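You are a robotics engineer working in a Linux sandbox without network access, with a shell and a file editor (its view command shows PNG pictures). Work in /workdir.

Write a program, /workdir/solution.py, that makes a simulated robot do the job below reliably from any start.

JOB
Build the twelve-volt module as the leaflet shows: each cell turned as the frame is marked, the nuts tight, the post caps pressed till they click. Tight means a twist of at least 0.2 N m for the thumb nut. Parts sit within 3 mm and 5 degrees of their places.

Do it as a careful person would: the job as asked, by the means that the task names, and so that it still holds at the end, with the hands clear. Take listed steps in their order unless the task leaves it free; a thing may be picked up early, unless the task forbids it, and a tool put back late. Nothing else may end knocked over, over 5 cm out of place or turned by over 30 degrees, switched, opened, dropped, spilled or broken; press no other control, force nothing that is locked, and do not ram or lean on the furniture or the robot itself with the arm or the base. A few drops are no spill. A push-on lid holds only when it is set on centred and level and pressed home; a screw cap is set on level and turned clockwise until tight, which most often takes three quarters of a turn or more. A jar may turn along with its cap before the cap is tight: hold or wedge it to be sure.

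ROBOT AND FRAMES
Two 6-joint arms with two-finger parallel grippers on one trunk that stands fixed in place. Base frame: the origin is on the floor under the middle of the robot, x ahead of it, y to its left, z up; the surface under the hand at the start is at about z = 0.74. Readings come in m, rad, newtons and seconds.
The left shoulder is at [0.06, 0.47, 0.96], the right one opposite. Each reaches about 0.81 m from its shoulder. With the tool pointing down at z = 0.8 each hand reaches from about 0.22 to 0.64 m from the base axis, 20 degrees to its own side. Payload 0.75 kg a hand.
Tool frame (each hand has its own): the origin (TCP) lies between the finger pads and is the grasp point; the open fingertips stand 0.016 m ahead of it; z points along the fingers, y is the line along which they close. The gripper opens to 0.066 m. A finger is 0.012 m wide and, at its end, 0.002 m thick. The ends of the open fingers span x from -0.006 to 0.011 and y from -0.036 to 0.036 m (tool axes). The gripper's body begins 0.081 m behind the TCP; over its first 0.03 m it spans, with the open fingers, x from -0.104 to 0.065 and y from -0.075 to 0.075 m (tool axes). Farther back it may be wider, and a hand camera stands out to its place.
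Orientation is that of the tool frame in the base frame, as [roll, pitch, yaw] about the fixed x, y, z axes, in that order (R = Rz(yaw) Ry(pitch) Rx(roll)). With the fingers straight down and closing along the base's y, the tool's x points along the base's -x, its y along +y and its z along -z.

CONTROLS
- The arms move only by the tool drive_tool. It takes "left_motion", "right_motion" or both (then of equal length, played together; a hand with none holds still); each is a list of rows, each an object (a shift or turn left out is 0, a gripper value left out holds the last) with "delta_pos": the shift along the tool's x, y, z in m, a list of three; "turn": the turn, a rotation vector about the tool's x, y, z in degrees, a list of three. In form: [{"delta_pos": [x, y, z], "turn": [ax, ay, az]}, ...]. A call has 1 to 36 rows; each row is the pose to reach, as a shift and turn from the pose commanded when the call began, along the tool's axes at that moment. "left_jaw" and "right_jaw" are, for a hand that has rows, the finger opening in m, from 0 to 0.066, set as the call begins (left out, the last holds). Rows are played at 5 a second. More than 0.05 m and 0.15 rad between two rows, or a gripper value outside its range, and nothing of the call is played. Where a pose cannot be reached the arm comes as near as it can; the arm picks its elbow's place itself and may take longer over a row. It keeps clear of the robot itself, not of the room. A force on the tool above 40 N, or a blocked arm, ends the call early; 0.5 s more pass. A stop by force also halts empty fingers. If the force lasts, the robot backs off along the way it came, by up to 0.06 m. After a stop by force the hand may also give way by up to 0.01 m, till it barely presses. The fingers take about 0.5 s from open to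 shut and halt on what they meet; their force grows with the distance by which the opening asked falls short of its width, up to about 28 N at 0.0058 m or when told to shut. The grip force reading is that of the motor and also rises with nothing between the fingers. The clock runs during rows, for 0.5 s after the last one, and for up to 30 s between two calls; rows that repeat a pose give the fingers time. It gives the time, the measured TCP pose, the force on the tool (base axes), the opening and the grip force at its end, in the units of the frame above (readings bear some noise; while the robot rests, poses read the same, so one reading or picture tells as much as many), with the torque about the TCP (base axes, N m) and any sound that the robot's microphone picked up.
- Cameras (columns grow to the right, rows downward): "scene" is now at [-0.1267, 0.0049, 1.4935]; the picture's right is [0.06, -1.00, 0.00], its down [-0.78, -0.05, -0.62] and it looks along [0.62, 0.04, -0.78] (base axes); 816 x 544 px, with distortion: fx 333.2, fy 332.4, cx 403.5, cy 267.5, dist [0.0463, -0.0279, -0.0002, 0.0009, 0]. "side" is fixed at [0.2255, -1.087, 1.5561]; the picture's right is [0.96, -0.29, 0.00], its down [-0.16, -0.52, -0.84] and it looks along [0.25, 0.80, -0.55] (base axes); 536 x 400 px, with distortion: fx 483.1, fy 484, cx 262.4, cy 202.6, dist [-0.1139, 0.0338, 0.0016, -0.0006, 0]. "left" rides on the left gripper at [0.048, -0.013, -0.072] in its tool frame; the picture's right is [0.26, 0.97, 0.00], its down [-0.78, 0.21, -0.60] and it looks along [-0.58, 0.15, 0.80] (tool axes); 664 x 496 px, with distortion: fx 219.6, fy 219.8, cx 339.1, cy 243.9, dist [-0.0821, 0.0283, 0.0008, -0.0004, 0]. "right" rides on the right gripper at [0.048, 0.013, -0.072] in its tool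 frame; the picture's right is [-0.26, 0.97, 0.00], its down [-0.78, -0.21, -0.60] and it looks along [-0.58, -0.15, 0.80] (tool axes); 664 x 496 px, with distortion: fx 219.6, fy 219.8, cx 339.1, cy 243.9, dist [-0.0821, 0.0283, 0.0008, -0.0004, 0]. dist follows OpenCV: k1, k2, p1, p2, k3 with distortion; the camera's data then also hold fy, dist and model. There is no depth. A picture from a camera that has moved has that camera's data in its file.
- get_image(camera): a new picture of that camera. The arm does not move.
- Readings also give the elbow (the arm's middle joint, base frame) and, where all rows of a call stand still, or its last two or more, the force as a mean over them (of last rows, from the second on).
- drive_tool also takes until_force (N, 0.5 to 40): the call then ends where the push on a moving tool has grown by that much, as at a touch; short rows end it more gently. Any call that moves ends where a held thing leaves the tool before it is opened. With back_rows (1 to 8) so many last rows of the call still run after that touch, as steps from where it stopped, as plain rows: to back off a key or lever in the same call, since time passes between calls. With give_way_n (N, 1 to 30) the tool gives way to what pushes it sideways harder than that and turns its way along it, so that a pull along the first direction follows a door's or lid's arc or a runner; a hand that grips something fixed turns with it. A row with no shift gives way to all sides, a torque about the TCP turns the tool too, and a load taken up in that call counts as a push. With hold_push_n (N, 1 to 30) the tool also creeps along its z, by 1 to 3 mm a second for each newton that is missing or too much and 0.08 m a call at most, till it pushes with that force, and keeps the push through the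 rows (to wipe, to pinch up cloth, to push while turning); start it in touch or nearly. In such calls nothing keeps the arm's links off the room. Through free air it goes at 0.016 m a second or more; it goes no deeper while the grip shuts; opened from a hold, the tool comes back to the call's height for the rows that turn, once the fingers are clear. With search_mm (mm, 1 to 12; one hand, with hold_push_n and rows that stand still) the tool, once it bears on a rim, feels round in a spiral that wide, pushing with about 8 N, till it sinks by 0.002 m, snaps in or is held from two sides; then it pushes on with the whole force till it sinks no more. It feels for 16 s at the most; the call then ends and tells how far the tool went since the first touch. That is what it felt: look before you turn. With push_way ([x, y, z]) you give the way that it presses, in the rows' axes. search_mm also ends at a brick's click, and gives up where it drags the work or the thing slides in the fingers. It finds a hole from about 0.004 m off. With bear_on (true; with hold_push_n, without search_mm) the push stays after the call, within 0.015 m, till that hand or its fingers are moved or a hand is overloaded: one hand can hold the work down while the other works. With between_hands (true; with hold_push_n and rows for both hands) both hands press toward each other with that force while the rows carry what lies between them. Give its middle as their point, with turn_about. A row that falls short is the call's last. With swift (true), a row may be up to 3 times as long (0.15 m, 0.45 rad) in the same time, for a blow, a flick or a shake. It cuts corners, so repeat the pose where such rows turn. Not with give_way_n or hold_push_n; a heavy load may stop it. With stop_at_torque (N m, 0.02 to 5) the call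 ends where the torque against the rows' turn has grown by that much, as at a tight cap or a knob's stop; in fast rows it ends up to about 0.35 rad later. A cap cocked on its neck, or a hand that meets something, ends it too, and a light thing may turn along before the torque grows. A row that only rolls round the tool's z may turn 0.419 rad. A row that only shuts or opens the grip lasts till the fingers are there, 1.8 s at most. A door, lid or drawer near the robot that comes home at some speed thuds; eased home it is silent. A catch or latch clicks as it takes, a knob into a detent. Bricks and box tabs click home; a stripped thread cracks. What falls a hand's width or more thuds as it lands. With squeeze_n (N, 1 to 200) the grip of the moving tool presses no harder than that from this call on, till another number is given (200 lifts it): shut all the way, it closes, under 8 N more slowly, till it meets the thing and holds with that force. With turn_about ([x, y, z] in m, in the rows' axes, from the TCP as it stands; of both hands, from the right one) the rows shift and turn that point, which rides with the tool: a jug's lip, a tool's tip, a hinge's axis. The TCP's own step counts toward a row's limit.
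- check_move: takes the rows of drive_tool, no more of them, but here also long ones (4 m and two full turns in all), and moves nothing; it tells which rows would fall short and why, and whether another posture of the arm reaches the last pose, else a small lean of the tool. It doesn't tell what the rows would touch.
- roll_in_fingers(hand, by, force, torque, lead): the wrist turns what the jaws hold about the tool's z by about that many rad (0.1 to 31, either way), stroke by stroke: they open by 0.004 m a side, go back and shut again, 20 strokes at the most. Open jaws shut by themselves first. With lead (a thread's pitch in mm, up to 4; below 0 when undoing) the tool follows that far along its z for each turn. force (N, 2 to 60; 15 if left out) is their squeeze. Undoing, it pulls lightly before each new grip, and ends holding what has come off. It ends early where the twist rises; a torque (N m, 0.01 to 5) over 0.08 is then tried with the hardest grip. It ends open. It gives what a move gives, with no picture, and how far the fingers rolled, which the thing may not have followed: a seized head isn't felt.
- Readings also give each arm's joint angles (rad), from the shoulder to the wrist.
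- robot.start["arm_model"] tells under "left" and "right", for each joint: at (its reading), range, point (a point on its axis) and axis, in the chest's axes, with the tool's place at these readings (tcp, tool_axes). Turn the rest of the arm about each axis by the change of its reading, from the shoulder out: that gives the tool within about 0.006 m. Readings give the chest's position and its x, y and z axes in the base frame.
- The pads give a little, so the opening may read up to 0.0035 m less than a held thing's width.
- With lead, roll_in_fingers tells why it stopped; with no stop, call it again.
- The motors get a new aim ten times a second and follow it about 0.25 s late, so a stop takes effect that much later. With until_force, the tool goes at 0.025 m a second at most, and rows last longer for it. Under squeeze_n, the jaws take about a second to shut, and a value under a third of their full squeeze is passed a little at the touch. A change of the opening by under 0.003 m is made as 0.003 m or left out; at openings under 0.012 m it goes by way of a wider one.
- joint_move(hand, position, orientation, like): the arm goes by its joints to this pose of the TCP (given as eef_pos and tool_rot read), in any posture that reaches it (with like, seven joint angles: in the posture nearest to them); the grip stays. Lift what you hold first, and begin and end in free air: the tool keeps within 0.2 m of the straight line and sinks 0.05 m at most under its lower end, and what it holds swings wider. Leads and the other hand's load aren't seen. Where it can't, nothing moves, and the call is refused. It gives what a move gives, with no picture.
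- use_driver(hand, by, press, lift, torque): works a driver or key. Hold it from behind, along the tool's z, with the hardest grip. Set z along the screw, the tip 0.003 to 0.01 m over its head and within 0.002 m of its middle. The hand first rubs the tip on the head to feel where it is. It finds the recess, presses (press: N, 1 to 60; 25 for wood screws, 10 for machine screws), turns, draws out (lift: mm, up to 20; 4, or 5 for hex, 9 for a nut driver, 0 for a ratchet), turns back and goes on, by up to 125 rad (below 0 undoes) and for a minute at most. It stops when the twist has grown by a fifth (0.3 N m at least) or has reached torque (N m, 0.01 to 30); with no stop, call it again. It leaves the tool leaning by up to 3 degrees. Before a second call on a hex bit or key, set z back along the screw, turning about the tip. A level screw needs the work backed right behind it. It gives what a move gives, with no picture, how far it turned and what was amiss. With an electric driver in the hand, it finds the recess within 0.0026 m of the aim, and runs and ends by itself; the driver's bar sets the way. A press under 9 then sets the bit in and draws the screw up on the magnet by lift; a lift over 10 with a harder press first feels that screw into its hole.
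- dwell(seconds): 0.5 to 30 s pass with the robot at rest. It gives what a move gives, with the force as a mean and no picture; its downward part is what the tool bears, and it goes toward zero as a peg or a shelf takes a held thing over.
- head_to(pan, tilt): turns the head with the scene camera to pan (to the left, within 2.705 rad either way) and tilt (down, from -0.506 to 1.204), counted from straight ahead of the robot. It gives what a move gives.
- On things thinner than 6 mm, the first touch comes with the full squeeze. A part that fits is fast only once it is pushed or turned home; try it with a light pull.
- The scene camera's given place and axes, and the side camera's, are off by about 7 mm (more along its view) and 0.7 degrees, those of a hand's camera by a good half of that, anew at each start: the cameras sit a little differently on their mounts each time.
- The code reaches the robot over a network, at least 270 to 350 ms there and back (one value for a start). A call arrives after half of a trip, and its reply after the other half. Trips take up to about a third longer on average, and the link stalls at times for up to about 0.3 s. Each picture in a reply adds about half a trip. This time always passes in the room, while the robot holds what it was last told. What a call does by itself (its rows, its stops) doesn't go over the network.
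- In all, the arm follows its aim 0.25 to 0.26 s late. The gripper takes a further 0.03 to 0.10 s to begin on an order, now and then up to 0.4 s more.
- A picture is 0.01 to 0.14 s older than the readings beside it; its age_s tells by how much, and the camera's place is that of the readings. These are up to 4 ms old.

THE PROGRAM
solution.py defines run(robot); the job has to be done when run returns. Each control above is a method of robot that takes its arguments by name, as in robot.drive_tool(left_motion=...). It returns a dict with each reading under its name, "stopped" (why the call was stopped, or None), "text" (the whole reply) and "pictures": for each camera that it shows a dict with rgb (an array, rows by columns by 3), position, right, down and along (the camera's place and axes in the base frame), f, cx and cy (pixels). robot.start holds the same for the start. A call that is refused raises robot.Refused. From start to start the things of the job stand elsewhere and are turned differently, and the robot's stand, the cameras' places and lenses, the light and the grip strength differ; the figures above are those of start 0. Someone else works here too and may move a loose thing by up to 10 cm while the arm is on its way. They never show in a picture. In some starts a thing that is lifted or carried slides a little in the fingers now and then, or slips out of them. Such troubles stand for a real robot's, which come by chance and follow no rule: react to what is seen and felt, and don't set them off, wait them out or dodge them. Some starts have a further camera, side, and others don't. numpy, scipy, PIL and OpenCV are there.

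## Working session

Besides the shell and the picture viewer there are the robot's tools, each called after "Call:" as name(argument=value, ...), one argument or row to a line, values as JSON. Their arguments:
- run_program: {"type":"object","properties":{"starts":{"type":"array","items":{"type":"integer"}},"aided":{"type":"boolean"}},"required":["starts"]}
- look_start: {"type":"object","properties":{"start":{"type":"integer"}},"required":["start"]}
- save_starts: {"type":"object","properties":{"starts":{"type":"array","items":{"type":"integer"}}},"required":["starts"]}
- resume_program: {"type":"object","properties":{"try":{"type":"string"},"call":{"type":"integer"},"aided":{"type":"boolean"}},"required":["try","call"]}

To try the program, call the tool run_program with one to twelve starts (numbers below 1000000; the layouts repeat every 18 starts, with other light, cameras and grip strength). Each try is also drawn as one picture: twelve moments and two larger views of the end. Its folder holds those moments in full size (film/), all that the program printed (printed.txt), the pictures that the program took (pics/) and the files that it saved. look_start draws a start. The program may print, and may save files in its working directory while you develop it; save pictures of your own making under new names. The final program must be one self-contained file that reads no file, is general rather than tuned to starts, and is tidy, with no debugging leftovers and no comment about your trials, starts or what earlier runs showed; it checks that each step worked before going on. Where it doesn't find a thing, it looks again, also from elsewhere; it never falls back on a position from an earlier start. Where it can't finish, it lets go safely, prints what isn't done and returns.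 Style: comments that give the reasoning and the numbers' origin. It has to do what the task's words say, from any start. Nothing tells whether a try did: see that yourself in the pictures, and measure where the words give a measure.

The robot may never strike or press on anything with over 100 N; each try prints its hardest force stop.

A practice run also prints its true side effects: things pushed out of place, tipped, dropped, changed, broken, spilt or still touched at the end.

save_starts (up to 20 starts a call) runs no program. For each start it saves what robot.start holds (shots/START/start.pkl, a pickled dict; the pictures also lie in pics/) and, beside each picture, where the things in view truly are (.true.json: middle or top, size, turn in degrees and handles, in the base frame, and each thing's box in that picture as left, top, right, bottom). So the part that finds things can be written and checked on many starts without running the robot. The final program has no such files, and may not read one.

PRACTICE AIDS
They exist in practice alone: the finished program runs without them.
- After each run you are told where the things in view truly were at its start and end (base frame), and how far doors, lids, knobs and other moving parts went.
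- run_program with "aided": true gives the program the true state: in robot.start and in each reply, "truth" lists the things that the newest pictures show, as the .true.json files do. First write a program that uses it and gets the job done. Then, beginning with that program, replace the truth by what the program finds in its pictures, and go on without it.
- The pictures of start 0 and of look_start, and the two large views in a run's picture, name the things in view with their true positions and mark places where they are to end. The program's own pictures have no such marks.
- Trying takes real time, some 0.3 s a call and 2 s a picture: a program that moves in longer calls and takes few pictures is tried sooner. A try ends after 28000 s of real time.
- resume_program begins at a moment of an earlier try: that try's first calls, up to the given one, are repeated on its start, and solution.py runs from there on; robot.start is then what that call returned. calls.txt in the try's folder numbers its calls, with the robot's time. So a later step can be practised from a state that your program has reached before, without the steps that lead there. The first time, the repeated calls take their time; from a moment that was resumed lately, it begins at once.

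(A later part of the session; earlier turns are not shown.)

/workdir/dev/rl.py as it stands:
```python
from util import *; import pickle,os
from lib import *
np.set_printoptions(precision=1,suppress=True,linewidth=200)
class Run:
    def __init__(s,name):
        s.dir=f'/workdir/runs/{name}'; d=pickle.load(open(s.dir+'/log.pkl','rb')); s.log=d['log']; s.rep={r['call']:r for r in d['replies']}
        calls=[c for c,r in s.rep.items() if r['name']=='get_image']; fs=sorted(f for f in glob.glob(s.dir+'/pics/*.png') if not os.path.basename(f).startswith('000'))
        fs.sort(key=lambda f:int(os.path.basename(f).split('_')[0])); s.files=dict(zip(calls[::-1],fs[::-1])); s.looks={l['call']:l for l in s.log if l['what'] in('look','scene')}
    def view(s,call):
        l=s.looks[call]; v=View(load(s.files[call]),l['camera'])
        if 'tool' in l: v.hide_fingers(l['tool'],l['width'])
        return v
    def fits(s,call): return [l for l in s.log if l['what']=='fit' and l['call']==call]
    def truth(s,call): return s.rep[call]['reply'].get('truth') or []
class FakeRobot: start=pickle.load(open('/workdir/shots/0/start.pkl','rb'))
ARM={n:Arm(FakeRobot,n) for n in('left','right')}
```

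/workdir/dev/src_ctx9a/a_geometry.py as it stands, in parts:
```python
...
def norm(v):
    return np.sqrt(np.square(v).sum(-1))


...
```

```bash
cd /workdir/dev; cat > /tmp/q.py <<'E'
from rl import *
import re
for run,call in (('023_start11',67),('023_start5',35),('023_start8',428),('025_start28',40),('034_start17',294),('034_start40',610),('034_start9',54),('023_start3',56),('025_start1',72),('011_start5',101),('015_start0',154)):
    R=Run(run); last={}
    for c in sorted(R.rep):
        if c>call+3: break
        for t in R.truth(c):
            p=np.array(t.get('centre') or t.get('top'))
            if t['name'] in last and c>call-8 and norm(p-last[t['name']][0])>.015:
                q=last[t['name']][0]; print(run,c,t['name'],q*1e3,'->',p*1e3,'yaw',last[t['name']][1],t.get('yaw'),'r',[int(norm(x[:2]-[.06,-.47])*1e3) for x in (q,p)])
            last[t['name']]=p,t.get('yaw')
E
PYTHONPATH=$PYTHONPATH:. python3 /tmp/q.py
```

```text
023_start11 60 two-stud cell [653. 270. 790.] -> [497. 180. 790.] yaw -69.0 100.0 r [948, 783]
023_start11 60 two-stud cell [497. 180. 790.] -> [653. 270. 790.] yaw 100.0 -69.0 r [783, 948]
023_start11 60 sleeved copper link [ 458. -503.  747.] -> [ 638. -496.  747.] yaw -106.0 -85.0 r [399, 578]
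023_start11 60 sleeved copper link [ 638. -496.  747.] -> [ 461. -372.  747.] yaw -85.0 -76.0 r [578, 412]
023_start11 60 sleeved copper link [ 461. -372.  747.] -> [ 458. -503.  747.] yaw -76.0 -106.0 r [412, 399]
023_start11 60 thumb nut [ 625. -381.  753.] -> [ 580. -278.  753.] yaw -93.0 -93.0 r [571, 554]
023_start11 60 thumb nut [ 580. -278.  753.] -> [ 577. -328.  753.] yaw -93.0 -93.0 r [554, 536]
023_start11 60 thumb nut [ 577. -328.  753.] -> [ 573. -378.  753.] yaw -93.0 -93.0 r [536, 521]
023_start11 60 thumb nut [ 573. -378.  753.] -> [ 631. -281.  753.] yaw -93.0 -93.0 r [521, 601]
023_start11 60 thumb nut [ 631. -281.  753.] -> [ 628. -331.  753.] yaw -93.0 -93.0 r [601, 584]
023_start11 60 thumb nut [ 628. -331.  753.] -> [ 625. -381.  753.] yaw -93.0 -93.0 r [584, 571]
023_start11 60 red post cap [375. -79. 753.] -> [315. 361. 813.] yaw -106.0 -31.0 r [502, 869]
023_start11 61 two-stud cell [653. 270. 790.] -> [497. 180. 790.] yaw -69.0 100.0 r [948, 783]
023_start11 61 two-stud cell [497. 180. 790.] -> [653. 270. 790.] yaw 100.0 -69.0 r [783, 948]
023_start11 61 sleeved copper link [ 458. -503.  747.] -> [ 638. -496.  747.] yaw -106.0 -85.0 r [399, 578]
023_start11 61 sleeved copper link [ 638. -496.  747.] -> [ 461. -372.  747.] yaw -85.0 -76.0 r [578, 412]
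023_start11 61 sleeved copper link [ 461. -372.  747.] -> [ 458. -503.  747.] yaw -76.0 -106.0 r [412, 399]
023_start11 61 thumb nut [ 625. -381.  753.] -> [ 580. -278.  753.] yaw -93.0 -93.0 r [571, 554]
023_start11 61 thumb nut [ 580. -278.  753.] -> [ 577. -328.  753.] yaw -93.0 -93.0 r [554, 536]
023_start11 61 thumb nut [ 577. -328.  753.] -> [ 573. -378.  753.] yaw -93.0 -93.0 r [536, 521]
023_start11 61 thumb nut [ 573. -378.  753.] -> [ 631. -281.  753.] yaw -93.0 -93.0 r [521, 601]
023_start11 61 thumb nut [ 631. -281.  753.] -> [ 628. -331.  753.] yaw -93.0 -93.0 r [601, 584]
023_start11 61 thumb nut [ 628. -331.  753.] -> [ 625. -381.  753.] yaw -93.0 -93.0 r [584, 571]
023_start11 61 red post cap [315. 361. 813.] -> [315. 361. 775.] yaw -31.0 -31.0 r [869, 869]
023_start11 62 two-stud cell [653. 270. 790.] -> [497. 180. 790.] yaw -69.0 100.0 r [948, 783]
023_start11 62 two-stud cell [497. 180. 790.] -> [653. 270. 790.] yaw 100.0 -69.0 r [783, 948]
023_start11 62 sleeved copper link [ 458. -503.  747.] -> [ 638. -496.  747.] yaw -106.0 -85.0 r [399, 578]
023_start11 62 sleeved copper link [ 638. -496.  747.] -> [ 461. -372.  747.] yaw -85.0 -76.0 r [578, 412]
023_start11 62 sleeved copper link [ 461. -372.  747.] -> [ 458. -503.  747.] yaw -76.0 -106.0 r [412, 399]
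023_start11 62 thumb nut [ 625. -381.  753.] -> [ 580. -278.  753.] yaw -93.0 -93.0 r [571, 554]
023_start11 62 thumb nut [ 580. -278.  753.] -> [ 577. -328.  753.] yaw -93.0 -93.0 r [554, 536]
023_start11 62 thumb nut [ 577. -328.  753.] -> [ 573. -378.  753.] yaw -93.0 -93.0 r [536, 521]
023_start11 62 thumb nut [ 573. -378.  753.] -> [ 631. -281.  753.] yaw -93.0 -93.0 r [521, 601]
023_start11 62 thumb nut [ 631. -281.  753.] -> [ 628. -331.  753.] yaw -93.0 -93.0 r [601, 584]
023_start11 62 thumb nut [ 628. -331.  753.] -> [ 625. -381.  753.] yaw -93.0 -93.0 r [584, 571]
023_start11 63 two-stud cell [653. 270. 790.] -> [497. 180. 790.] yaw -69.0 100.0 r [948, 783]
023_start11 63 two-stud cell [497. 180. 790.] -> [653. 270. 790.] yaw 100.0 -69.0 r [783, 948]
023_start11 63 sleeved copper link [ 458. -503.  747.] -> [ 638. -496.  747.] yaw -106.0 -85.0 r [399, 578]
023_start11 63 sleeved copper link [ 638. -496.  747.] -> [ 461. -372.  747.] yaw -85.0 -76.0 r [578, 412]
023_start11 63 sleeved copper link [ 461. -372.  747.] -> [ 458. -503.  747.] yaw -76.0 -106.0 r [412, 399]
023_start11 63 thumb nut [ 625. -381.  753.] -> [ 580. -278.  753.] yaw -93.0 -93.0 r [571, 554]
023_start11 63 thumb nut [ 580. -278.  753.] -> [ 577. -328.  753.] yaw -93.0 -93.0 r [554, 536]
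023_start11 63 thumb nut [ 577. -328.  753.] -> [ 573. -378.  753.] yaw -93.0 -93.0 r [536, 521]
023_start11 63 thumb nut [ 573. -378.  753.] -> [ 631. -281.  753.] yaw -93.0 -93.0 r [521, 601]
023_start11 63 thumb nut [ 631. -281.  753.] -> [ 628. -331.  753.] yaw -93.0 -93.0 r [601, 584]
023_start11 63 thumb nut [ 628. -331.  753.] -> [ 625. -381.  753.] yaw -93.0 -93.0 r [584, 571]
023_start11 63 red post cap [315. 361. 774.] -> [313. 361. 753.] yaw -31.0 -31.0 r [869, 868]
023_start11 64 two-stud cell [653. 270. 790.] -> [497. 180. 790.] yaw -69.0 100.0 r [948, 783]
023_start11 64 two-stud cell [497. 180. 790.] -> [653. 270. 790.] yaw 100.0 -69.0 r [783, 948]
023_start11 64 sleeved copper link [ 458. -503.  747.] -> [ 638. -496.  747.] yaw -106.0 -85.0 r [399, 578]
023_start11 64 sleeved copper link [ 638. -496.  747.] -> [ 461. -372.  747.] yaw -85.0 -76.0 r [578, 412]
023_start11 64 sleeved copper link [ 461. -372.  747.] -> [ 458. -503.  747.] yaw -76.0 -106.0 r [412, 399]
023_start11 64 thumb nut [ 625. -381.  753.] -> [ 580. -278.  753.] yaw -93.0 -93.0 r [571, 554]
023_start11 64 thumb nut [ 580. -278.  753.] -> [ 577. -328.  753.] yaw -93.0 -93.0 r [554, 536]
023_start11 64 thumb nut [ 577. -328.  753.] -> [ 573. -378.  753.] yaw -93.0 -93.0 r [536, 521]
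023_start11 64 thumb nut [ 573. -378.  753.] -> [ 631. -281.  753.] yaw -93.0 -93.0 r [521, 601]
023_start11 64 thumb nut [ 631. -281.  753.] -> [ 628. -331.  753.] yaw -93.0 -93.0 r [601, 584]
023_start11 64 thumb nut [ 628. -331.  753.] -> [ 625. -381.  753.] yaw -93.0 -93.0 r [584, 571]
023_start11 65 two-stud cell [653. 270. 790.] -> [497. 180. 790.] yaw -69.0 100.0 r [948, 783]
023_start11 65 two-stud cell [497. 180. 790.] -> [653. 270. 790.] yaw 100.0 -69.0 r [783, 948]
023_start11 65 sleeved copper link [ 458. -503.  747.] -> [ 638. -496.  747.] yaw -106.0 -85.0 r [399, 578]
023_start11 65 sleeved copper link [ 638. -496.  747.] -> [ 461. -372.  747.] yaw -85.0 -76.0 r [578, 412]
023_start11 65 sleeved copper link [ 461. -372.  747.] -> [ 458. -503.  747.] yaw -76.0 -106.0 r [412, 399]
023_start11 65 thumb nut [ 625. -381.  753.] -> [ 580. -278.  753.] yaw -93.0 -93.0 r [571, 554]
023_start11 65 thumb nut [ 580. -278.  753.] -> [ 577. -328.  753.] yaw -93.0 -93.0 r [554, 536]
023_start11 65 thumb nut [ 577. -328.  753.] -> [ 573. -378.  753.] yaw -93.0 -93.0 r [536, 521]
023_start11 65 thumb nut [ 573. -378.  753.] -> [ 631. -281.  753.] yaw -93.0 -93.0 r [521, 601]
023_start11 65 thumb nut [ 631. -281.  753.] -> [ 628. -331.  753.] yaw -93.0 -93.0 r [601, 584]
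023_start11 65 thumb nut [ 628. -331.  753.] -> [ 625. -381.  753.] yaw -93.0 -93.0 r [584, 571]
023_start11 66 two-stud cell [653. 270. 790.] -> [497. 180. 790.] yaw -69.0 100.0 r [948, 783]
023_start11 66 two-stud cell [497. 180. 790.] -> [653. 270. 790.] yaw 100.0 -69.0 r [783, 948]
023_start11 66 sleeved copper link [ 458. -503.  747.] -> [ 638. -496.  747.] yaw -106.0 -85.0 r [399, 578]
023_start11 66 sleeved copper link [ 638. -496.  747.] -> [ 461. -372.  747.] yaw -85.0 -76.0 r [578, 412]
023_start11 66 sleeved copper link [ 461. -372.  747.] -> [ 458. -503.  747.] yaw -76.0 -106.0 r [412, 399]
023_start11 66 thumb nut [ 625. -381.  753.] -> [ 580. -278.  753.] yaw -93.0 -93.0 r [571, 554]
023_start11 66 thumb nut [ 580. -278.  753.] -> [ 577. -328.  753.] yaw -93.0 -93.0 r [554, 536]
023_start11 66 thumb nut [ 577. -328.  753.] -> [ 573. -378.  753.] yaw -93.0 -93.0 r [536, 521]
023_start11 66 thumb nut [ 573. -378.  753.] -> [ 631. -281.  753.] yaw -93.0 -93.0 r [521, 601]
023_start11 66 thumb nut [ 631. -281.  753.] -> [ 628. -331.  753.] yaw -93.0 -93.0 r [601, 584]
023_start11 66 thumb nut [ 628. -331.  753.] -> [ 625. -381.  753.] yaw -93.0 -93.0 r [584, 571]
023_start11 66 black post cap [384. -19. 753.] -> [358.  68. 753.] yaw -120.0 -128.0 r [555, 615]
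023_start11 67 two-stud cell [653. 270. 790.] -> [497. 180. 790.] yaw -69.0 100.0 r [948, 783]
023_start11 67 two-stud cell [497. 180. 790.] -> [653. 270. 790.] yaw 100.0 -69.0 r [783, 948]
023_start11 67 sleeved copper link [ 458. -503.  747.] -> [ 638. -496.  747.] yaw -106.0 -85.0 r [399, 578]
023_start11 67 sleeved copper link [ 638. -496.  747.] -> [ 461. -372.  747.] yaw -85.0 -76.0 r [578, 412]
023_start11 67 sleeved copper link [ 461. -372.  747.] -> [ 458. -503.  747.] yaw -76.0 -106.0 r [412, 399]
023_start11 67 thumb nut [ 625. -381.  753.] -> [ 580. -278.  753.] yaw -93.0 -93.0 r [571, 554]
023_start11 67 thumb nut [ 580. -278.  753.] -> [ 577. -328.  753.] yaw -93.0 -93.0 r [554, 536]
023_start11 67 thumb nut [ 577. -328.  753.] -> [ 573. -378.  753.] yaw -93.0 -93.0 r [536, 521]
023_start11 67 thumb nut [ 573. -378.  753.] -> [ 631. -281.  753.] yaw -93.0 -93.0 r [521, 601]
023_start11 67 thumb nut [ 631. -281.  753.] -> [ 628. -331.  753.] yaw -93.0 -93.0 r [601, 584]
023_start11 67 thumb nut [ 628. -331.  753.] -> [ 625. -381.  753.] yaw -93.0 -93.0 r [584, 571]
023_start11 68 two-stud cell [653. 270. 790.] -> [497. 180. 790.] yaw -69.0 100.0 r [948, 783]
023_start11 68 two-stud cell [497. 180. 790.] -> [653. 270. 790.] yaw 100.0 -69.0 r [783, 948]
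023_start11 68 sleeved copper link [ 458. -503.  747.] -> [ 638. -496.  747.] yaw -106.0 -85.0 r [399, 578]
023_start11 68 sleeved copper link [ 638. -496.  747.] -> [ 461. -372.  747.] yaw -85.0 -76.0 r [578, 412]
023_start11 68 sleeved copper link [ 461. -372.  747.] -> [ 458. -503.  747.] yaw -76.0 -106.0 r [412, 399]
023_start11 68 thumb nut [ 625. -381.  753.] -> [ 580. -278.  753.] yaw -93.0 -93.0 r [571, 554]
023_start11 68 thumb nut [ 580. -278.  753.] -> [ 577. -328.  753.] yaw -93.0 -93.0 r [554, 536]
023_start11 68 thumb nut [ 577. -328.  753.] -> [ 573. -378.  753.] yaw -93.0 -93.0 r [536, 521]
023_start11 68 thumb nut [ 573. -378.  753.] -> [ 631. -281.  753.] yaw -93.0 -93.0 r [521, 601]
023_start11 68 thumb nut [ 631. -281.  753.] -> [ 628. -331.  753.] yaw -93.0 -93.0 r [601, 584]
023_start11 68 thumb nut [ 628. -331.  753.] -> [ 625. -381.  753.] yaw -93.0 -93.0 r [584, 571]
023_start11 69 two-stud cell [653. 270. 790.] -> [497. 180. 790.] yaw -69.0 100.0 r [948, 783]
023_start11 69 two-stud cell [497. 180. 790.] -> [653. 270. 790.] yaw 100.0 -69.0 r [783, 948]
023_start11 69 sleeved copper link [ 458. -503.  747.] -> [ 638. -496.  747.] yaw -106.0 -85.0 r [399, 578]
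023_start11 69 sleeved copper link [ 638. -496.  747.] -> [ 461. -372.  747.] yaw -85.0 -76.0 r [578, 412]
023_start11 69 sleeved copper link [ 461. -372.  747.] -> [ 458. -503.  747.] yaw -76.0 -106.0 r [412, 399]
023_start11 69 thumb nut [ 625. -381.  753.] -> [ 580. -278.  753.] yaw -93.0 -93.0 r [571, 554]
023_start11 69 thumb nut [ 580. -278.  753.] -> [ 577. -328.  753.] yaw -93.0 -93.0 r [554, 536]
023_start11 69 thumb nut [ 577. -328.  753.] -> [ 573. -378.  753.] yaw -93.0 -93.0 r [536, 521]
023_start11 69 thumb nut [ 573. -378.  753.] -> [ 631. -281.  753.] yaw -93.0 -93.0 r [521, 601]
023_start11 69 thumb nut [ 631. -281.  753.] -> [ 628. -331.  753.] yaw -93.0 -93.0 r [601, 584]
023_start11 69 thumb nut [ 628. -331.  753.] -> [ 625. -381.  753.] yaw -93.0 -93.0 r [584, 571]
023_start11 70 two-stud cell [653. 270. 790.] -> [497. 180. 790.] yaw -69.0 100.0 r [948, 783]
023_start11 70 two-stud cell [497. 180. 790.] -> [653. 270. 790.] yaw 100.0 -69.0 r [783, 948]
023_start11 70 sleeved copper link [ 458. -503.  747.] -> [ 638. -496.  747.] yaw -106.0 -85.0 r [399, 578]
023_start11 70 sleeved copper link [ 638. -496.  747.] -> [ 461. -372.  747.] yaw -85.0 -76.0 r [578, 412]
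023_start11 70 sleeved copper link [ 461. -372.  747.] -> [ 458. -503.  747.] yaw -76.0 -106.0 r [412, 399]
023_start11 70 thumb nut [ 625. -381.  753.] -> [ 580. -278.  753.] yaw -93.0 -93.0 r [571, 554]
023_start11 70 thumb nut [ 580. -278.  753.] -> [ 577. -328.  753.] yaw -93.0 -93.0 r [554, 536]
023_start11 70 thumb nut [ 577. -328.  753.] -> [ 573. -378.  753.] yaw -93.0 -93.0 r [536, 521]
023_start11 70 thumb nut [ 573. -378.  753.] -> [ 631. -281.  753.] yaw -93.0 -93.0 r [521, 601]
023_start11 70 thumb nut [ 631. -281.  753.] -> [ 628. -331.  753.] yaw -93.0 -93.0 r [601, 584]
023_start11 70 thumb nut [ 628. -331.  753.] -> [ 625. -381.  753.] yaw -93.0 -93.0 r [584, 571]
023_start5 28 two-stud cell [646. 472. 790.] -> [587. 389. 790.] yaw -88.0 108.0 r [1109, 1007]
023_start5 28 two-stud cell [587. 389. 790.] -> [646. 472. 790.] yaw 108.0 -88.0 r [1007, 1109]
023_start5 28 sleeved copper link [ 396. -178.  747.] -> [ 627. -154.  747.] yaw -52.0 -72.0 r [445, 649]
023_start5 28 sleeved copper link [ 627. -154.  747.] -> [ 636. -255.  747.] yaw -72.0 -93.0 r [649, 614]
023_start5 28 sleeved copper link [ 636. -255.  747.] -> [ 396. -178.  747.] yaw -93.0 -52.0 r [614, 445]
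023_start5 28 thumb nut [ 552. -146.  753.] -> [495. -48. 753.] yaw -87.0 -87.0 r [589, 606]
023_start5 28 thumb nut [495. -48. 753.] -> [497. -98. 753.] yaw -87.0 -87.0 r [606, 573]
023_start5 28 thumb nut [497. -98. 753.] -> [ 500. -148.  753.] yaw -87.0 -87.0 r [573, 545]
023_start5 28 thumb nut [ 500. -148.  753.] -> [547. -46. 753.] yaw -87.0 -87.0 r [545, 645]
023_start5 28 thumb nut [547. -46. 753.] -> [549. -96. 753.] yaw -87.0 -87.0 r [645, 615]
023_start5 28 thumb nut [549. -96. 753.] -> [ 552. -146.  753.] yaw -87.0 -87.0 r [615, 589]
023_start5 29 two-stud cell [646. 472. 790.] -> [587. 389. 790.] yaw -88.0 108.0 r [1109, 1007]
023_start5 29 two-stud cell [587. 389. 790.] -> [646. 472. 790.] yaw 108.0 -88.0 r [1007, 1109]
023_start5 29 sleeved copper link [ 396. -178.  747.] -> [ 627. -154.  747.] yaw -52.0 -72.0 r [445, 649]
023_start5 29 sleeved copper link [ 627. -154.  747.] -> [ 636. -255.  747.] yaw -72.0 -93.0 r [649, 614]
023_start5 29 sleeved copper link [ 636. -255.  747.] -> [ 396. -178.  747.] yaw -93.0 -52.0 r [614, 445]
023_start5 29 thumb nut [ 552. -146.  753.] -> [495. -48. 753.] yaw -87.0 -87.0 r [589, 606]
023_start5 29 thumb nut [495. -48. 753.] -> [497. -98. 753.] yaw -87.0 -87.0 r [606, 573]
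023_start5 29 thumb nut [497. -98. 753.] -> [ 500. -148.  753.] yaw -87.0 -87.0 r [573, 545]
023_start5 29 thumb nut [ 500. -148.  753.] -> [547. -46. 753.] yaw -87.0 -87.0 r [545, 645]
023_start5 29 thumb nut [547. -46. 753.] -> [549. -96. 753.] yaw -87.0 -87.0 r [645, 615]
023_start5 29 thumb nut [549. -96. 753.] -> [ 552. -146.  753.] yaw -87.0 -87.0 r [615, 589]
023_start5 30 two-stud cell [646. 472. 790.] -> [587. 389. 790.] yaw -88.0 108.0 r [1109, 1007]
023_start5 30 two-stud cell [587. 389. 790.] -> [646. 472. 790.] yaw 108.0 -88.0 r [1007, 1109]
023_start5 30 sleeved copper link [ 396. -178.  747.] -> [ 627. -154.  747.] yaw -52.0 -72.0 r [445, 649]
023_start5 30 sleeved copper link [ 627. -154.  747.] -> [ 636. -255.  747.] yaw -72.0 -93.0 r [649, 614]
023_start5 30 sleeved copper link [ 636. -255.  747.] -> [ 396. -178.  747.] yaw -93.0 -52.0 r [614, 445]
< truncated lines 153-1196 >
..., 649]
011_start5 102 sleeved copper link [ 627. -154.  747.] -> [ 636. -255.  747.] yaw -72.0 -93.0 r [649, 614]
011_start5 102 sleeved copper link [ 636. -255.  747.] -> [ 396. -178.  747.] yaw -93.0 -52.0 r [614, 445]
011_start5 102 thumb nut [ 552. -146.  753.] -> [495. -48. 753.] yaw -87.0 -87.0 r [589, 606]
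011_start5 102 thumb nut [495. -48. 753.] -> [497. -98. 753.] yaw -87.0 -87.0 r [606, 573]
011_start5 102 thumb nut [497. -98. 753.] -> [ 500. -148.  753.] yaw -87.0 -87.0 r [573, 545]
011_start5 102 thumb nut [ 500. -148.  753.] -> [547. -46. 753.] yaw -87.0 -87.0 r [545, 645]
011_start5 102 thumb nut [547. -46. 753.] -> [549. -96. 753.] yaw -87.0 -87.0 r [645, 615]
011_start5 102 thumb nut [549. -96. 753.] -> [ 552. -146.  753.] yaw -87.0 -87.0 r [615, 589]
011_start5 103 two-stud cell [646. 472. 790.] -> [474. 191. 799.] yaw -88.0 77.0 r [1109, 779]
011_start5 103 two-stud cell [474. 191. 799.] -> [646. 472. 790.] yaw 77.0 -88.0 r [779, 1109]
011_start5 103 sleeved copper link [ 396. -178.  747.] -> [ 627. -154.  747.] yaw -52.0 -72.0 r [445, 649]
011_start5 103 sleeved copper link [ 627. -154.  747.] -> [ 636. -255.  747.] yaw -72.0 -93.0 r [649, 614]
011_start5 103 sleeved copper link [ 636. -255.  747.] -> [ 396. -178.  747.] yaw -93.0 -52.0 r [614, 445]
011_start5 103 thumb nut [ 552. -146.  753.] -> [495. -48. 753.] yaw -87.0 -87.0 r [589, 606]
011_start5 103 thumb nut [495. -48. 753.] -> [497. -98. 753.] yaw -87.0 -87.0 r [606, 573]
011_start5 103 thumb nut [497. -98. 753.] -> [ 500. -148.  753.] yaw -87.0 -87.0 r [573, 545]
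011_start5 103 thumb nut [ 500. -148.  753.] -> [547. -46. 753.] yaw -87.0 -87.0 r [545, 645]
011_start5 103 thumb nut [547. -46. 753.] -> [549. -96. 753.] yaw -87.0 -87.0 r [645, 615]
011_start5 103 thumb nut [549. -96. 753.] -> [ 552. -146.  753.] yaw -87.0 -87.0 r [615, 589]
011_start5 104 two-stud cell [646. 472. 790.] -> [474. 191. 799.] yaw -88.0 77.0 r [1109, 779]
011_start5 104 two-stud cell [474. 191. 799.] -> [646. 472. 790.] yaw 77.0 -88.0 r [779, 1109]
011_start5 104 sleeved copper link [ 396. -178.  747.] -> [ 627. -154.  747.] yaw -52.0 -72.0 r [445, 649]
011_start5 104 sleeved copper link [ 627. -154.  747.] -> [ 636. -255.  747.] yaw -72.0 -93.0 r [649, 614]
011_start5 104 sleeved copper link [ 636. -255.  747.] -> [ 396. -178.  747.] yaw -93.0 -52.0 r [614, 445]
011_start5 104 thumb nut [ 552. -146.  753.] -> [495. -48. 753.] yaw -87.0 -87.0 r [589, 606]
011_start5 104 thumb nut [495. -48. 753.] -> [497. -98. 753.] yaw -87.0 -87.0 r [606, 573]
011_start5 104 thumb nut [497. -98. 753.] -> [ 500. -148.  753.] yaw -87.0 -87.0 r [573, 545]
011_start5 104 thumb nut [ 500. -148.  753.] -> [547. -46. 753.] yaw -87.0 -87.0 r [545, 645]
011_start5 104 thumb nut [547. -46. 753.] -> [549. -96. 753.] yaw -87.0 -87.0 r [645, 615]
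011_start5 104 thumb nut [549. -96. 753.] -> [ 552. -146.  753.] yaw -87.0 -87.0 r [615, 589]
015_start0 147 two-stud cell [402. 146. 799.] -> [408. 192. 799.] yaw -98.0 82.0 r [704, 747]
015_start0 147 two-stud cell [408. 192. 799.] -> [402. 146. 799.] yaw 82.0 -98.0 r [747, 704]
015_start0 147 sleeved copper link [ 438. -364.  747.] -> [ 649. -275.  747.] yaw -71.0 -112.0 r [392, 620]
015_start0 147 sleeved copper link [ 649. -275.  747.] -> [ 625. -390.  747.] yaw -112.0 -76.0 r [620, 570]
015_start0 147 sleeved copper link [ 625. -390.  747.] -> [ 438. -364.  747.] yaw -76.0 -71.0 r [570, 392]
015_start0 147 thumb nut [ 575. -268.  753.] -> [ 522. -168.  753.] yaw -89.0 -89.0 r [553, 551]
015_start0 147 thumb nut [ 522. -168.  753.] -> [ 522. -218.  753.] yaw -89.0 -89.0 r [551, 526]
015_start0 147 thumb nut [ 522. -218.  753.] -> [ 523. -268.  753.] yaw -89.0 -89.0 r [526, 505]
015_start0 147 thumb nut [ 523. -268.  753.] -> [ 574. -168.  753.] yaw -89.0 -89.0 r [505, 596]
015_start0 147 thumb nut [ 574. -168.  753.] -> [ 574. -218.  753.] yaw -89.0 -89.0 r [596, 572]
015_start0 147 thumb nut [ 574. -218.  753.] -> [ 575. -268.  753.] yaw -89.0 -89.0 r [572, 553]
015_start0 148 two-stud cell [402. 146. 799.] -> [408. 192. 799.] yaw -98.0 82.0 r [704, 747]
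015_start0 148 two-stud cell [408. 192. 799.] -> [402. 147. 799.] yaw 82.0 -98.0 r [747, 705]
015_start0 148 sleeved copper link [ 438. -364.  747.] -> [ 649. -275.  747.] yaw -71.0 -112.0 r [392, 620]
015_start0 148 sleeved copper link [ 649. -275.  747.] -> [ 625. -390.  747.] yaw -112.0 -76.0 r [620, 570]
015_start0 148 sleeved copper link [ 625. -390.  747.] -> [ 438. -364.  747.] yaw -76.0 -71.0 r [570, 392]
015_start0 148 thumb nut [ 575. -268.  753.] -> [ 522. -168.  753.] yaw -89.0 -89.0 r [553, 551]
015_start0 148 thumb nut [ 522. -168.  753.] -> [ 522. -218.  753.] yaw -89.0 -89.0 r [551, 526]
015_start0 148 thumb nut [ 522. -218.  753.] -> [ 523. -268.  753.] yaw -89.0 -89.0 r [526, 505]
015_start0 148 thumb nut [ 523. -268.  753.] -> [ 574. -168.  753.] yaw -89.0 -89.0 r [505, 596]
015_start0 148 thumb nut [ 574. -168.  753.] -> [ 574. -218.  753.] yaw -89.0 -89.0 r [596, 572]
015_start0 148 thumb nut [ 574. -218.  753.] -> [ 575. -268.  753.] yaw -89.0 -89.0 r [572, 553]
015_start0 149 two-stud cell [402. 147. 799.] -> [408. 192. 799.] yaw -98.0 82.0 r [705, 747]
015_start0 149 two-stud cell [408. 192. 799.] -> [402. 147. 799.] yaw 82.0 -98.0 r [747, 705]
015_start0 149 sleeved copper link [ 438. -364.  747.] -> [ 649. -275.  747.] yaw -71.0 -112.0 r [392, 620]
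015_start0 149 sleeved copper link [ 649. -275.  747.] -> [ 625. -390.  747.] yaw -112.0 -76.0 r [620, 570]
015_start0 149 sleeved copper link [ 625. -390.  747.] -> [ 438. -364.  747.] yaw -76.0 -71.0 r [570, 392]
015_start0 149 thumb nut [ 575. -268.  753.] -> [ 522. -168.  753.] yaw -89.0 -89.0 r [553, 551]
015_start0 149 thumb nut [ 522. -168.  753.] -> [ 522. -218.  753.] yaw -89.0 -89.0 r [551, 526]
015_start0 149 thumb nut [ 522. -218.  753.] -> [ 523. -268.  753.] yaw -89.0 -89.0 r [526, 505]
015_start0 149 thumb nut [ 523. -268.  753.] -> [ 574. -168.  753.] yaw -89.0 -89.0 r [505, 596]
015_start0 149 thumb nut [ 574. -168.  753.] -> [ 574. -218.  753.] yaw -89.0 -89.0 r [596, 572]
015_start0 149 thumb nut [ 574. -218.  753.] -> [ 575. -268.  753.] yaw -89.0 -89.0 r [572, 553]
015_start0 150 two-stud cell [402. 147. 799.] -> [408. 192. 799.] yaw -98.0 82.0 r [705, 747]
015_start0 150 two-stud cell [408. 192. 799.] -> [402. 147. 799.] yaw 82.0 -98.0 r [747, 705]
015_start0 150 sleeved copper link [ 438. -364.  747.] -> [ 649. -275.  747.] yaw -71.0 -112.0 r [392, 620]
015_start0 150 sleeved copper link [ 649. -275.  747.] -> [ 625. -390.  747.] yaw -112.0 -76.0 r [620, 570]
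015_start0 150 sleeved copper link [ 625. -390.  747.] -> [ 438. -364.  747.] yaw -76.0 -71.0 r [570, 392]
015_start0 150 thumb nut [ 575. -268.  753.] -> [ 522. -168.  753.] yaw -89.0 -89.0 r [553, 551]
015_start0 150 thumb nut [ 522. -168.  753.] -> [ 522. -218.  753.] yaw -89.0 -89.0 r [551, 526]
015_start0 150 thumb nut [ 522. -218.  753.] -> [ 523. -268.  753.] yaw -89.0 -89.0 r [526, 505]
015_start0 150 thumb nut [ 523. -268.  753.] -> [ 574. -168.  753.] yaw -89.0 -89.0 r [505, 596]
015_start0 150 thumb nut [ 574. -168.  753.] -> [ 574. -218.  753.] yaw -89.0 -89.0 r [596, 572]
015_start0 150 thumb nut [ 574. -218.  753.] -> [ 575. -268.  753.] yaw -89.0 -89.0 r [572, 553]
015_start0 151 two-stud cell [402. 147. 799.] -> [408. 192. 799.] yaw -98.0 82.0 r [705, 747]
015_start0 151 two-stud cell [408. 192. 799.] -> [402. 147. 799.] yaw 82.0 -98.0 r [747, 705]
015_start0 151 sleeved copper link [ 438. -364.  747.] -> [ 649. -275.  747.] yaw -71.0 -112.0 r [392, 620]
015_start0 151 sleeved copper link [ 649. -275.  747.] -> [ 625. -390.  747.] yaw -112.0 -76.0 r [620, 570]
015_start0 151 sleeved copper link [ 625. -390.  747.] -> [ 438. -364.  747.] yaw -76.0 -71.0 r [570, 392]
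015_start0 151 thumb nut [ 575. -268.  753.] -> [ 522. -168.  753.] yaw -89.0 -89.0 r [553, 551]
015_start0 151 thumb nut [ 522. -168.  753.] -> [ 522. -218.  753.] yaw -89.0 -89.0 r [551, 526]
015_start0 151 thumb nut [ 522. -218.  753.] -> [ 523. -268.  753.] yaw -89.0 -89.0 r [526, 505]
015_start0 151 thumb nut [ 523. -268.  753.] -> [ 574. -168.  753.] yaw -89.0 -89.0 r [505, 596]
015_start0 151 thumb nut [ 574. -168.  753.] -> [ 574. -218.  753.] yaw -89.0 -89.0 r [596, 572]
015_start0 151 thumb nut [ 574. -218.  753.] -> [ 575. -268.  753.] yaw -89.0 -89.0 r [572, 553]
015_start0 152 two-stud cell [402. 147. 799.] -> [408. 192. 799.] yaw -98.0 82.0 r [705, 747]
015_start0 152 two-stud cell [408. 192. 799.] -> [402. 147. 799.] yaw 82.0 -98.0 r [747, 705]
015_start0 152 sleeved copper link [ 438. -364.  747.] -> [ 649. -275.  747.] yaw -71.0 -112.0 r [392, 620]
015_start0 152 sleeved copper link [ 649. -275.  747.] -> [ 625. -390.  747.] yaw -112.0 -76.0 r [620, 570]
015_start0 152 sleeved copper link [ 625. -390.  747.] -> [ 438. -364.  747.] yaw -76.0 -71.0 r [570, 392]
015_start0 152 thumb nut [ 575. -268.  753.] -> [ 522. -168.  753.] yaw -89.0 -89.0 r [553, 551]
015_start0 152 thumb nut [ 522. -168.  753.] -> [ 522. -218.  753.] yaw -89.0 -89.0 r [551, 526]
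015_start0 152 thumb nut [ 522. -218.  753.] -> [ 523. -268.  753.] yaw -89.0 -89.0 r [526, 505]
015_start0 152 thumb nut [ 523. -268.  753.] -> [ 574. -168.  753.] yaw -89.0 -89.0 r [505, 596]
015_start0 152 thumb nut [ 574. -168.  753.] -> [ 574. -218.  753.] yaw -89.0 -89.0 r [596, 572]
015_start0 152 thumb nut [ 574. -218.  753.] -> [ 575. -268.  753.] yaw -89.0 -89.0 r [572, 553]
015_start0 153 two-stud cell [402. 147. 799.] -> [408. 192. 799.] yaw -98.0 82.0 r [705, 747]
015_start0 153 two-stud cell [408. 192. 799.] -> [402. 147. 799.] yaw 82.0 -98.0 r [747, 705]
015_start0 153 sleeved copper link [ 438. -364.  747.] -> [ 649. -275.  747.] yaw -71.0 -112.0 r [392, 620]
015_start0 153 sleeved copper link [ 649. -275.  747.] -> [ 625. -390.  747.] yaw -112.0 -76.0 r [620, 570]
015_start0 153 sleeved copper link [ 625. -390.  747.] -> [ 438. -364.  747.] yaw -76.0 -71.0 r [570, 392]
015_start0 153 thumb nut [ 575. -268.  753.] -> [ 522. -168.  753.] yaw -89.0 -89.0 r [553, 551]
015_start0 153 thumb nut [ 522. -168.  753.] -> [ 522. -218.  753.] yaw -89.0 -89.0 r [551, 526]
015_start0 153 thumb nut [ 522. -218.  753.] -> [ 523. -268.  753.] yaw -89.0 -89.0 r [526, 505]
015_start0 153 thumb nut [ 523. -268.  753.] -> [ 574. -168.  753.] yaw -89.0 -89.0 r [505, 596]
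015_start0 153 thumb nut [ 574. -168.  753.] -> [ 574. -218.  753.] yaw -89.0 -89.0 r [596, 572]
015_start0 153 thumb nut [ 574. -218.  753.] -> [ 575. -268.  753.] yaw -89.0 -89.0 r [572, 553]
015_start0 154 two-stud cell [402. 147. 799.] -> [408. 192. 799.] yaw -98.0 82.0 r [705, 747]
015_start0 154 two-stud cell [408. 192. 799.] -> [402. 147. 799.] yaw 82.0 -98.0 r [747, 705]
015_start0 154 sleeved copper link [ 438. -364.  747.] -> [ 649. -275.  747.] yaw -71.0 -112.0 r [392, 620]
015_start0 154 sleeved copper link [ 649. -275.  747.] -> [ 625. -390.  747.] yaw -112.0 -76.0 r [620, 570]
015_start0 154 sleeved copper link [ 625. -390.  747.] -> [ 438. -364.  747.] yaw -76.0 -71.0 r [570, 392]
015_start0 154 thumb nut [ 575. -268.  753.] -> [ 522. -168.  753.] yaw -89.0 -89.0 r [553, 551]
015_start0 154 thumb nut [ 522. -168.  753.] -> [ 522. -218.  753.] yaw -89.0 -89.0 r [551, 526]
015_start0 154 thumb nut [ 522. -218.  753.] -> [ 523. -268.  753.] yaw -89.0 -89.0 r [526, 505]
015_start0 154 thumb nut [ 523. -268.  753.] -> [ 574. -168.  753.] yaw -89.0 -89.0 r [505, 596]
015_start0 154 thumb nut [ 574. -168.  753.] -> [ 574. -218.  753.] yaw -89.0 -89.0 r [596, 572]
015_start0 154 thumb nut [ 574. -218.  753.] -> [ 575. -268.  753.] yaw -89.0 -89.0 r [572, 553]
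015_start0 155 two-stud cell [402. 147. 799.] -> [408. 192. 799.] yaw -98.0 82.0 r [705, 747]
015_start0 155 two-stud cell [408. 192. 799.] -> [402. 147. 799.] yaw 82.0 -98.0 r [747, 705]
015_start0 155 sleeved copper link [ 438. -364.  747.] -> [ 649. -275.  747.] yaw -71.0 -112.0 r [392, 620]
015_start0 155 sleeved copper link [ 649. -275.  747.] -> [ 625. -390.  747.] yaw -112.0 -76.0 r [620, 570]
015_start0 155 sleeved copper link [ 625. -390.  747.] -> [ 438. -364.  747.] yaw -76.0 -71.0 r [570, 392]
015_start0 155 thumb nut [ 575. -268.  753.] -> [ 522. -168.  753.] yaw -89.0 -89.0 r [553, 551]
015_start0 155 thumb nut [ 522. -168.  753.] -> [ 522. -218.  753.] yaw -89.0 -89.0 r [551, 526]
015_start0 155 thumb nut [ 522. -218.  753.] -> [ 523. -268.  753.] yaw -89.0 -89.0 r [526, 505]
015_start0 155 thumb nut [ 523. -268.  753.] -> [ 574. -168.  753.] yaw -89.0 -89.0 r [505, 596]
015_start0 155 thumb nut [ 574. -168.  753.] -> [ 574. -218.  753.] yaw -89.0 -89.0 r [596, 572]
015_start0 155 thumb nut [ 574. -218.  753.] -> [ 575. -268.  753.] yaw -89.0 -89.0 r [572, 553]
015_start0 156 two-stud cell [402. 147. 799.] -> [408. 192. 799.] yaw -98.0 82.0 r [705, 747]
015_start0 156 two-stud cell [408. 192. 799.] -> [402. 147. 799.] yaw 82.0 -98.0 r [747, 705]
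015_start0 156 sleeved copper link [ 438. -364.  747.] -> [ 649. -275.  747.] yaw -71.0 -112.0 r [392, 620]
015_start0 156 sleeved copper link [ 649. -275.  747.] -> [ 625. -390.  747.] yaw -112.0 -76.0 r [620, 570]
015_start0 156 sleeved copper link [ 625. -390.  747.] -> [ 438. -364.  747.] yaw -76.0 -71.0 r [570, 392]
015_start0 156 thumb nut [ 575. -268.  753.] -> [ 522. -168.  753.] yaw -89.0 -89.0 r [553, 551]
015_start0 156 thumb nut [ 522. -168.  753.] -> [ 522. -218.  753.] yaw -89.0 -89.0 r [551, 526]
015_start0 156 thumb nut [ 522. -218.  753.] -> [ 523. -268.  753.] yaw -89.0 -89.0 r [526, 505]
015_start0 156 thumb nut [ 523. -268.  753.] -> [ 574. -168.  753.] yaw -89.0 -89.0 r [505, 596]
015_start0 156 thumb nut [ 574. -168.  753.] -> [ 574. -218.  753.] yaw -89.0 -89.0 r [596, 572]
015_start0 156 thumb nut [ 574. -218.  753.] -> [ 575. -268.  753.] yaw -89.0 -89.0 r [572, 553]
015_start0 157 two-stud cell [402. 147. 799.] -> [408. 192. 799.] yaw -98.0 82.0 r [705, 747]
015_start0 157 two-stud cell [408. 192. 799.] -> [402. 147. 799.] yaw 82.0 -98.0 r [747, 705]
015_start0 157 sleeved copper link [ 438. -364.  747.] -> [ 649. -275.  747.] yaw -71.0 -112.0 r [392, 620]
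015_start0 157 sleeved copper link [ 649. -275.  747.] -> [ 625. -390.  747.] yaw -112.0 -76.0 r [620, 570]
015_start0 157 sleeved copper link [ 625. -390.  747.] -> [ 438. -364.  747.] yaw -76.0 -71.0 r [570, 392]
015_start0 157 thumb nut [ 575. -268.  753.] -> [ 522. -168.  753.] yaw -89.0 -89.0 r [553, 551]
015_start0 157 thumb nut [ 522. -168.  753.] -> [ 522. -218.  753.] yaw -89.0 -89.0 r [551, 526]
015_start0 157 thumb nut [ 522. -218.  753.] -> [ 523. -268.  753.] yaw -89.0 -89.0 r [526, 505]
015_start0 157 thumb nut [ 523. -268.  753.] -> [ 574. -168.  753.] yaw -89.0 -89.0 r [505, 596]
015_start0 157 thumb nut [ 574. -168.  753.] -> [ 574. -218.  753.] yaw -89.0 -89.0 r [596, 572]
015_start0 157 thumb nut [ 574. -218.  753.] -> [ 575. -268.  753.] yaw -89.0 -89.0 r [572, 553]
```

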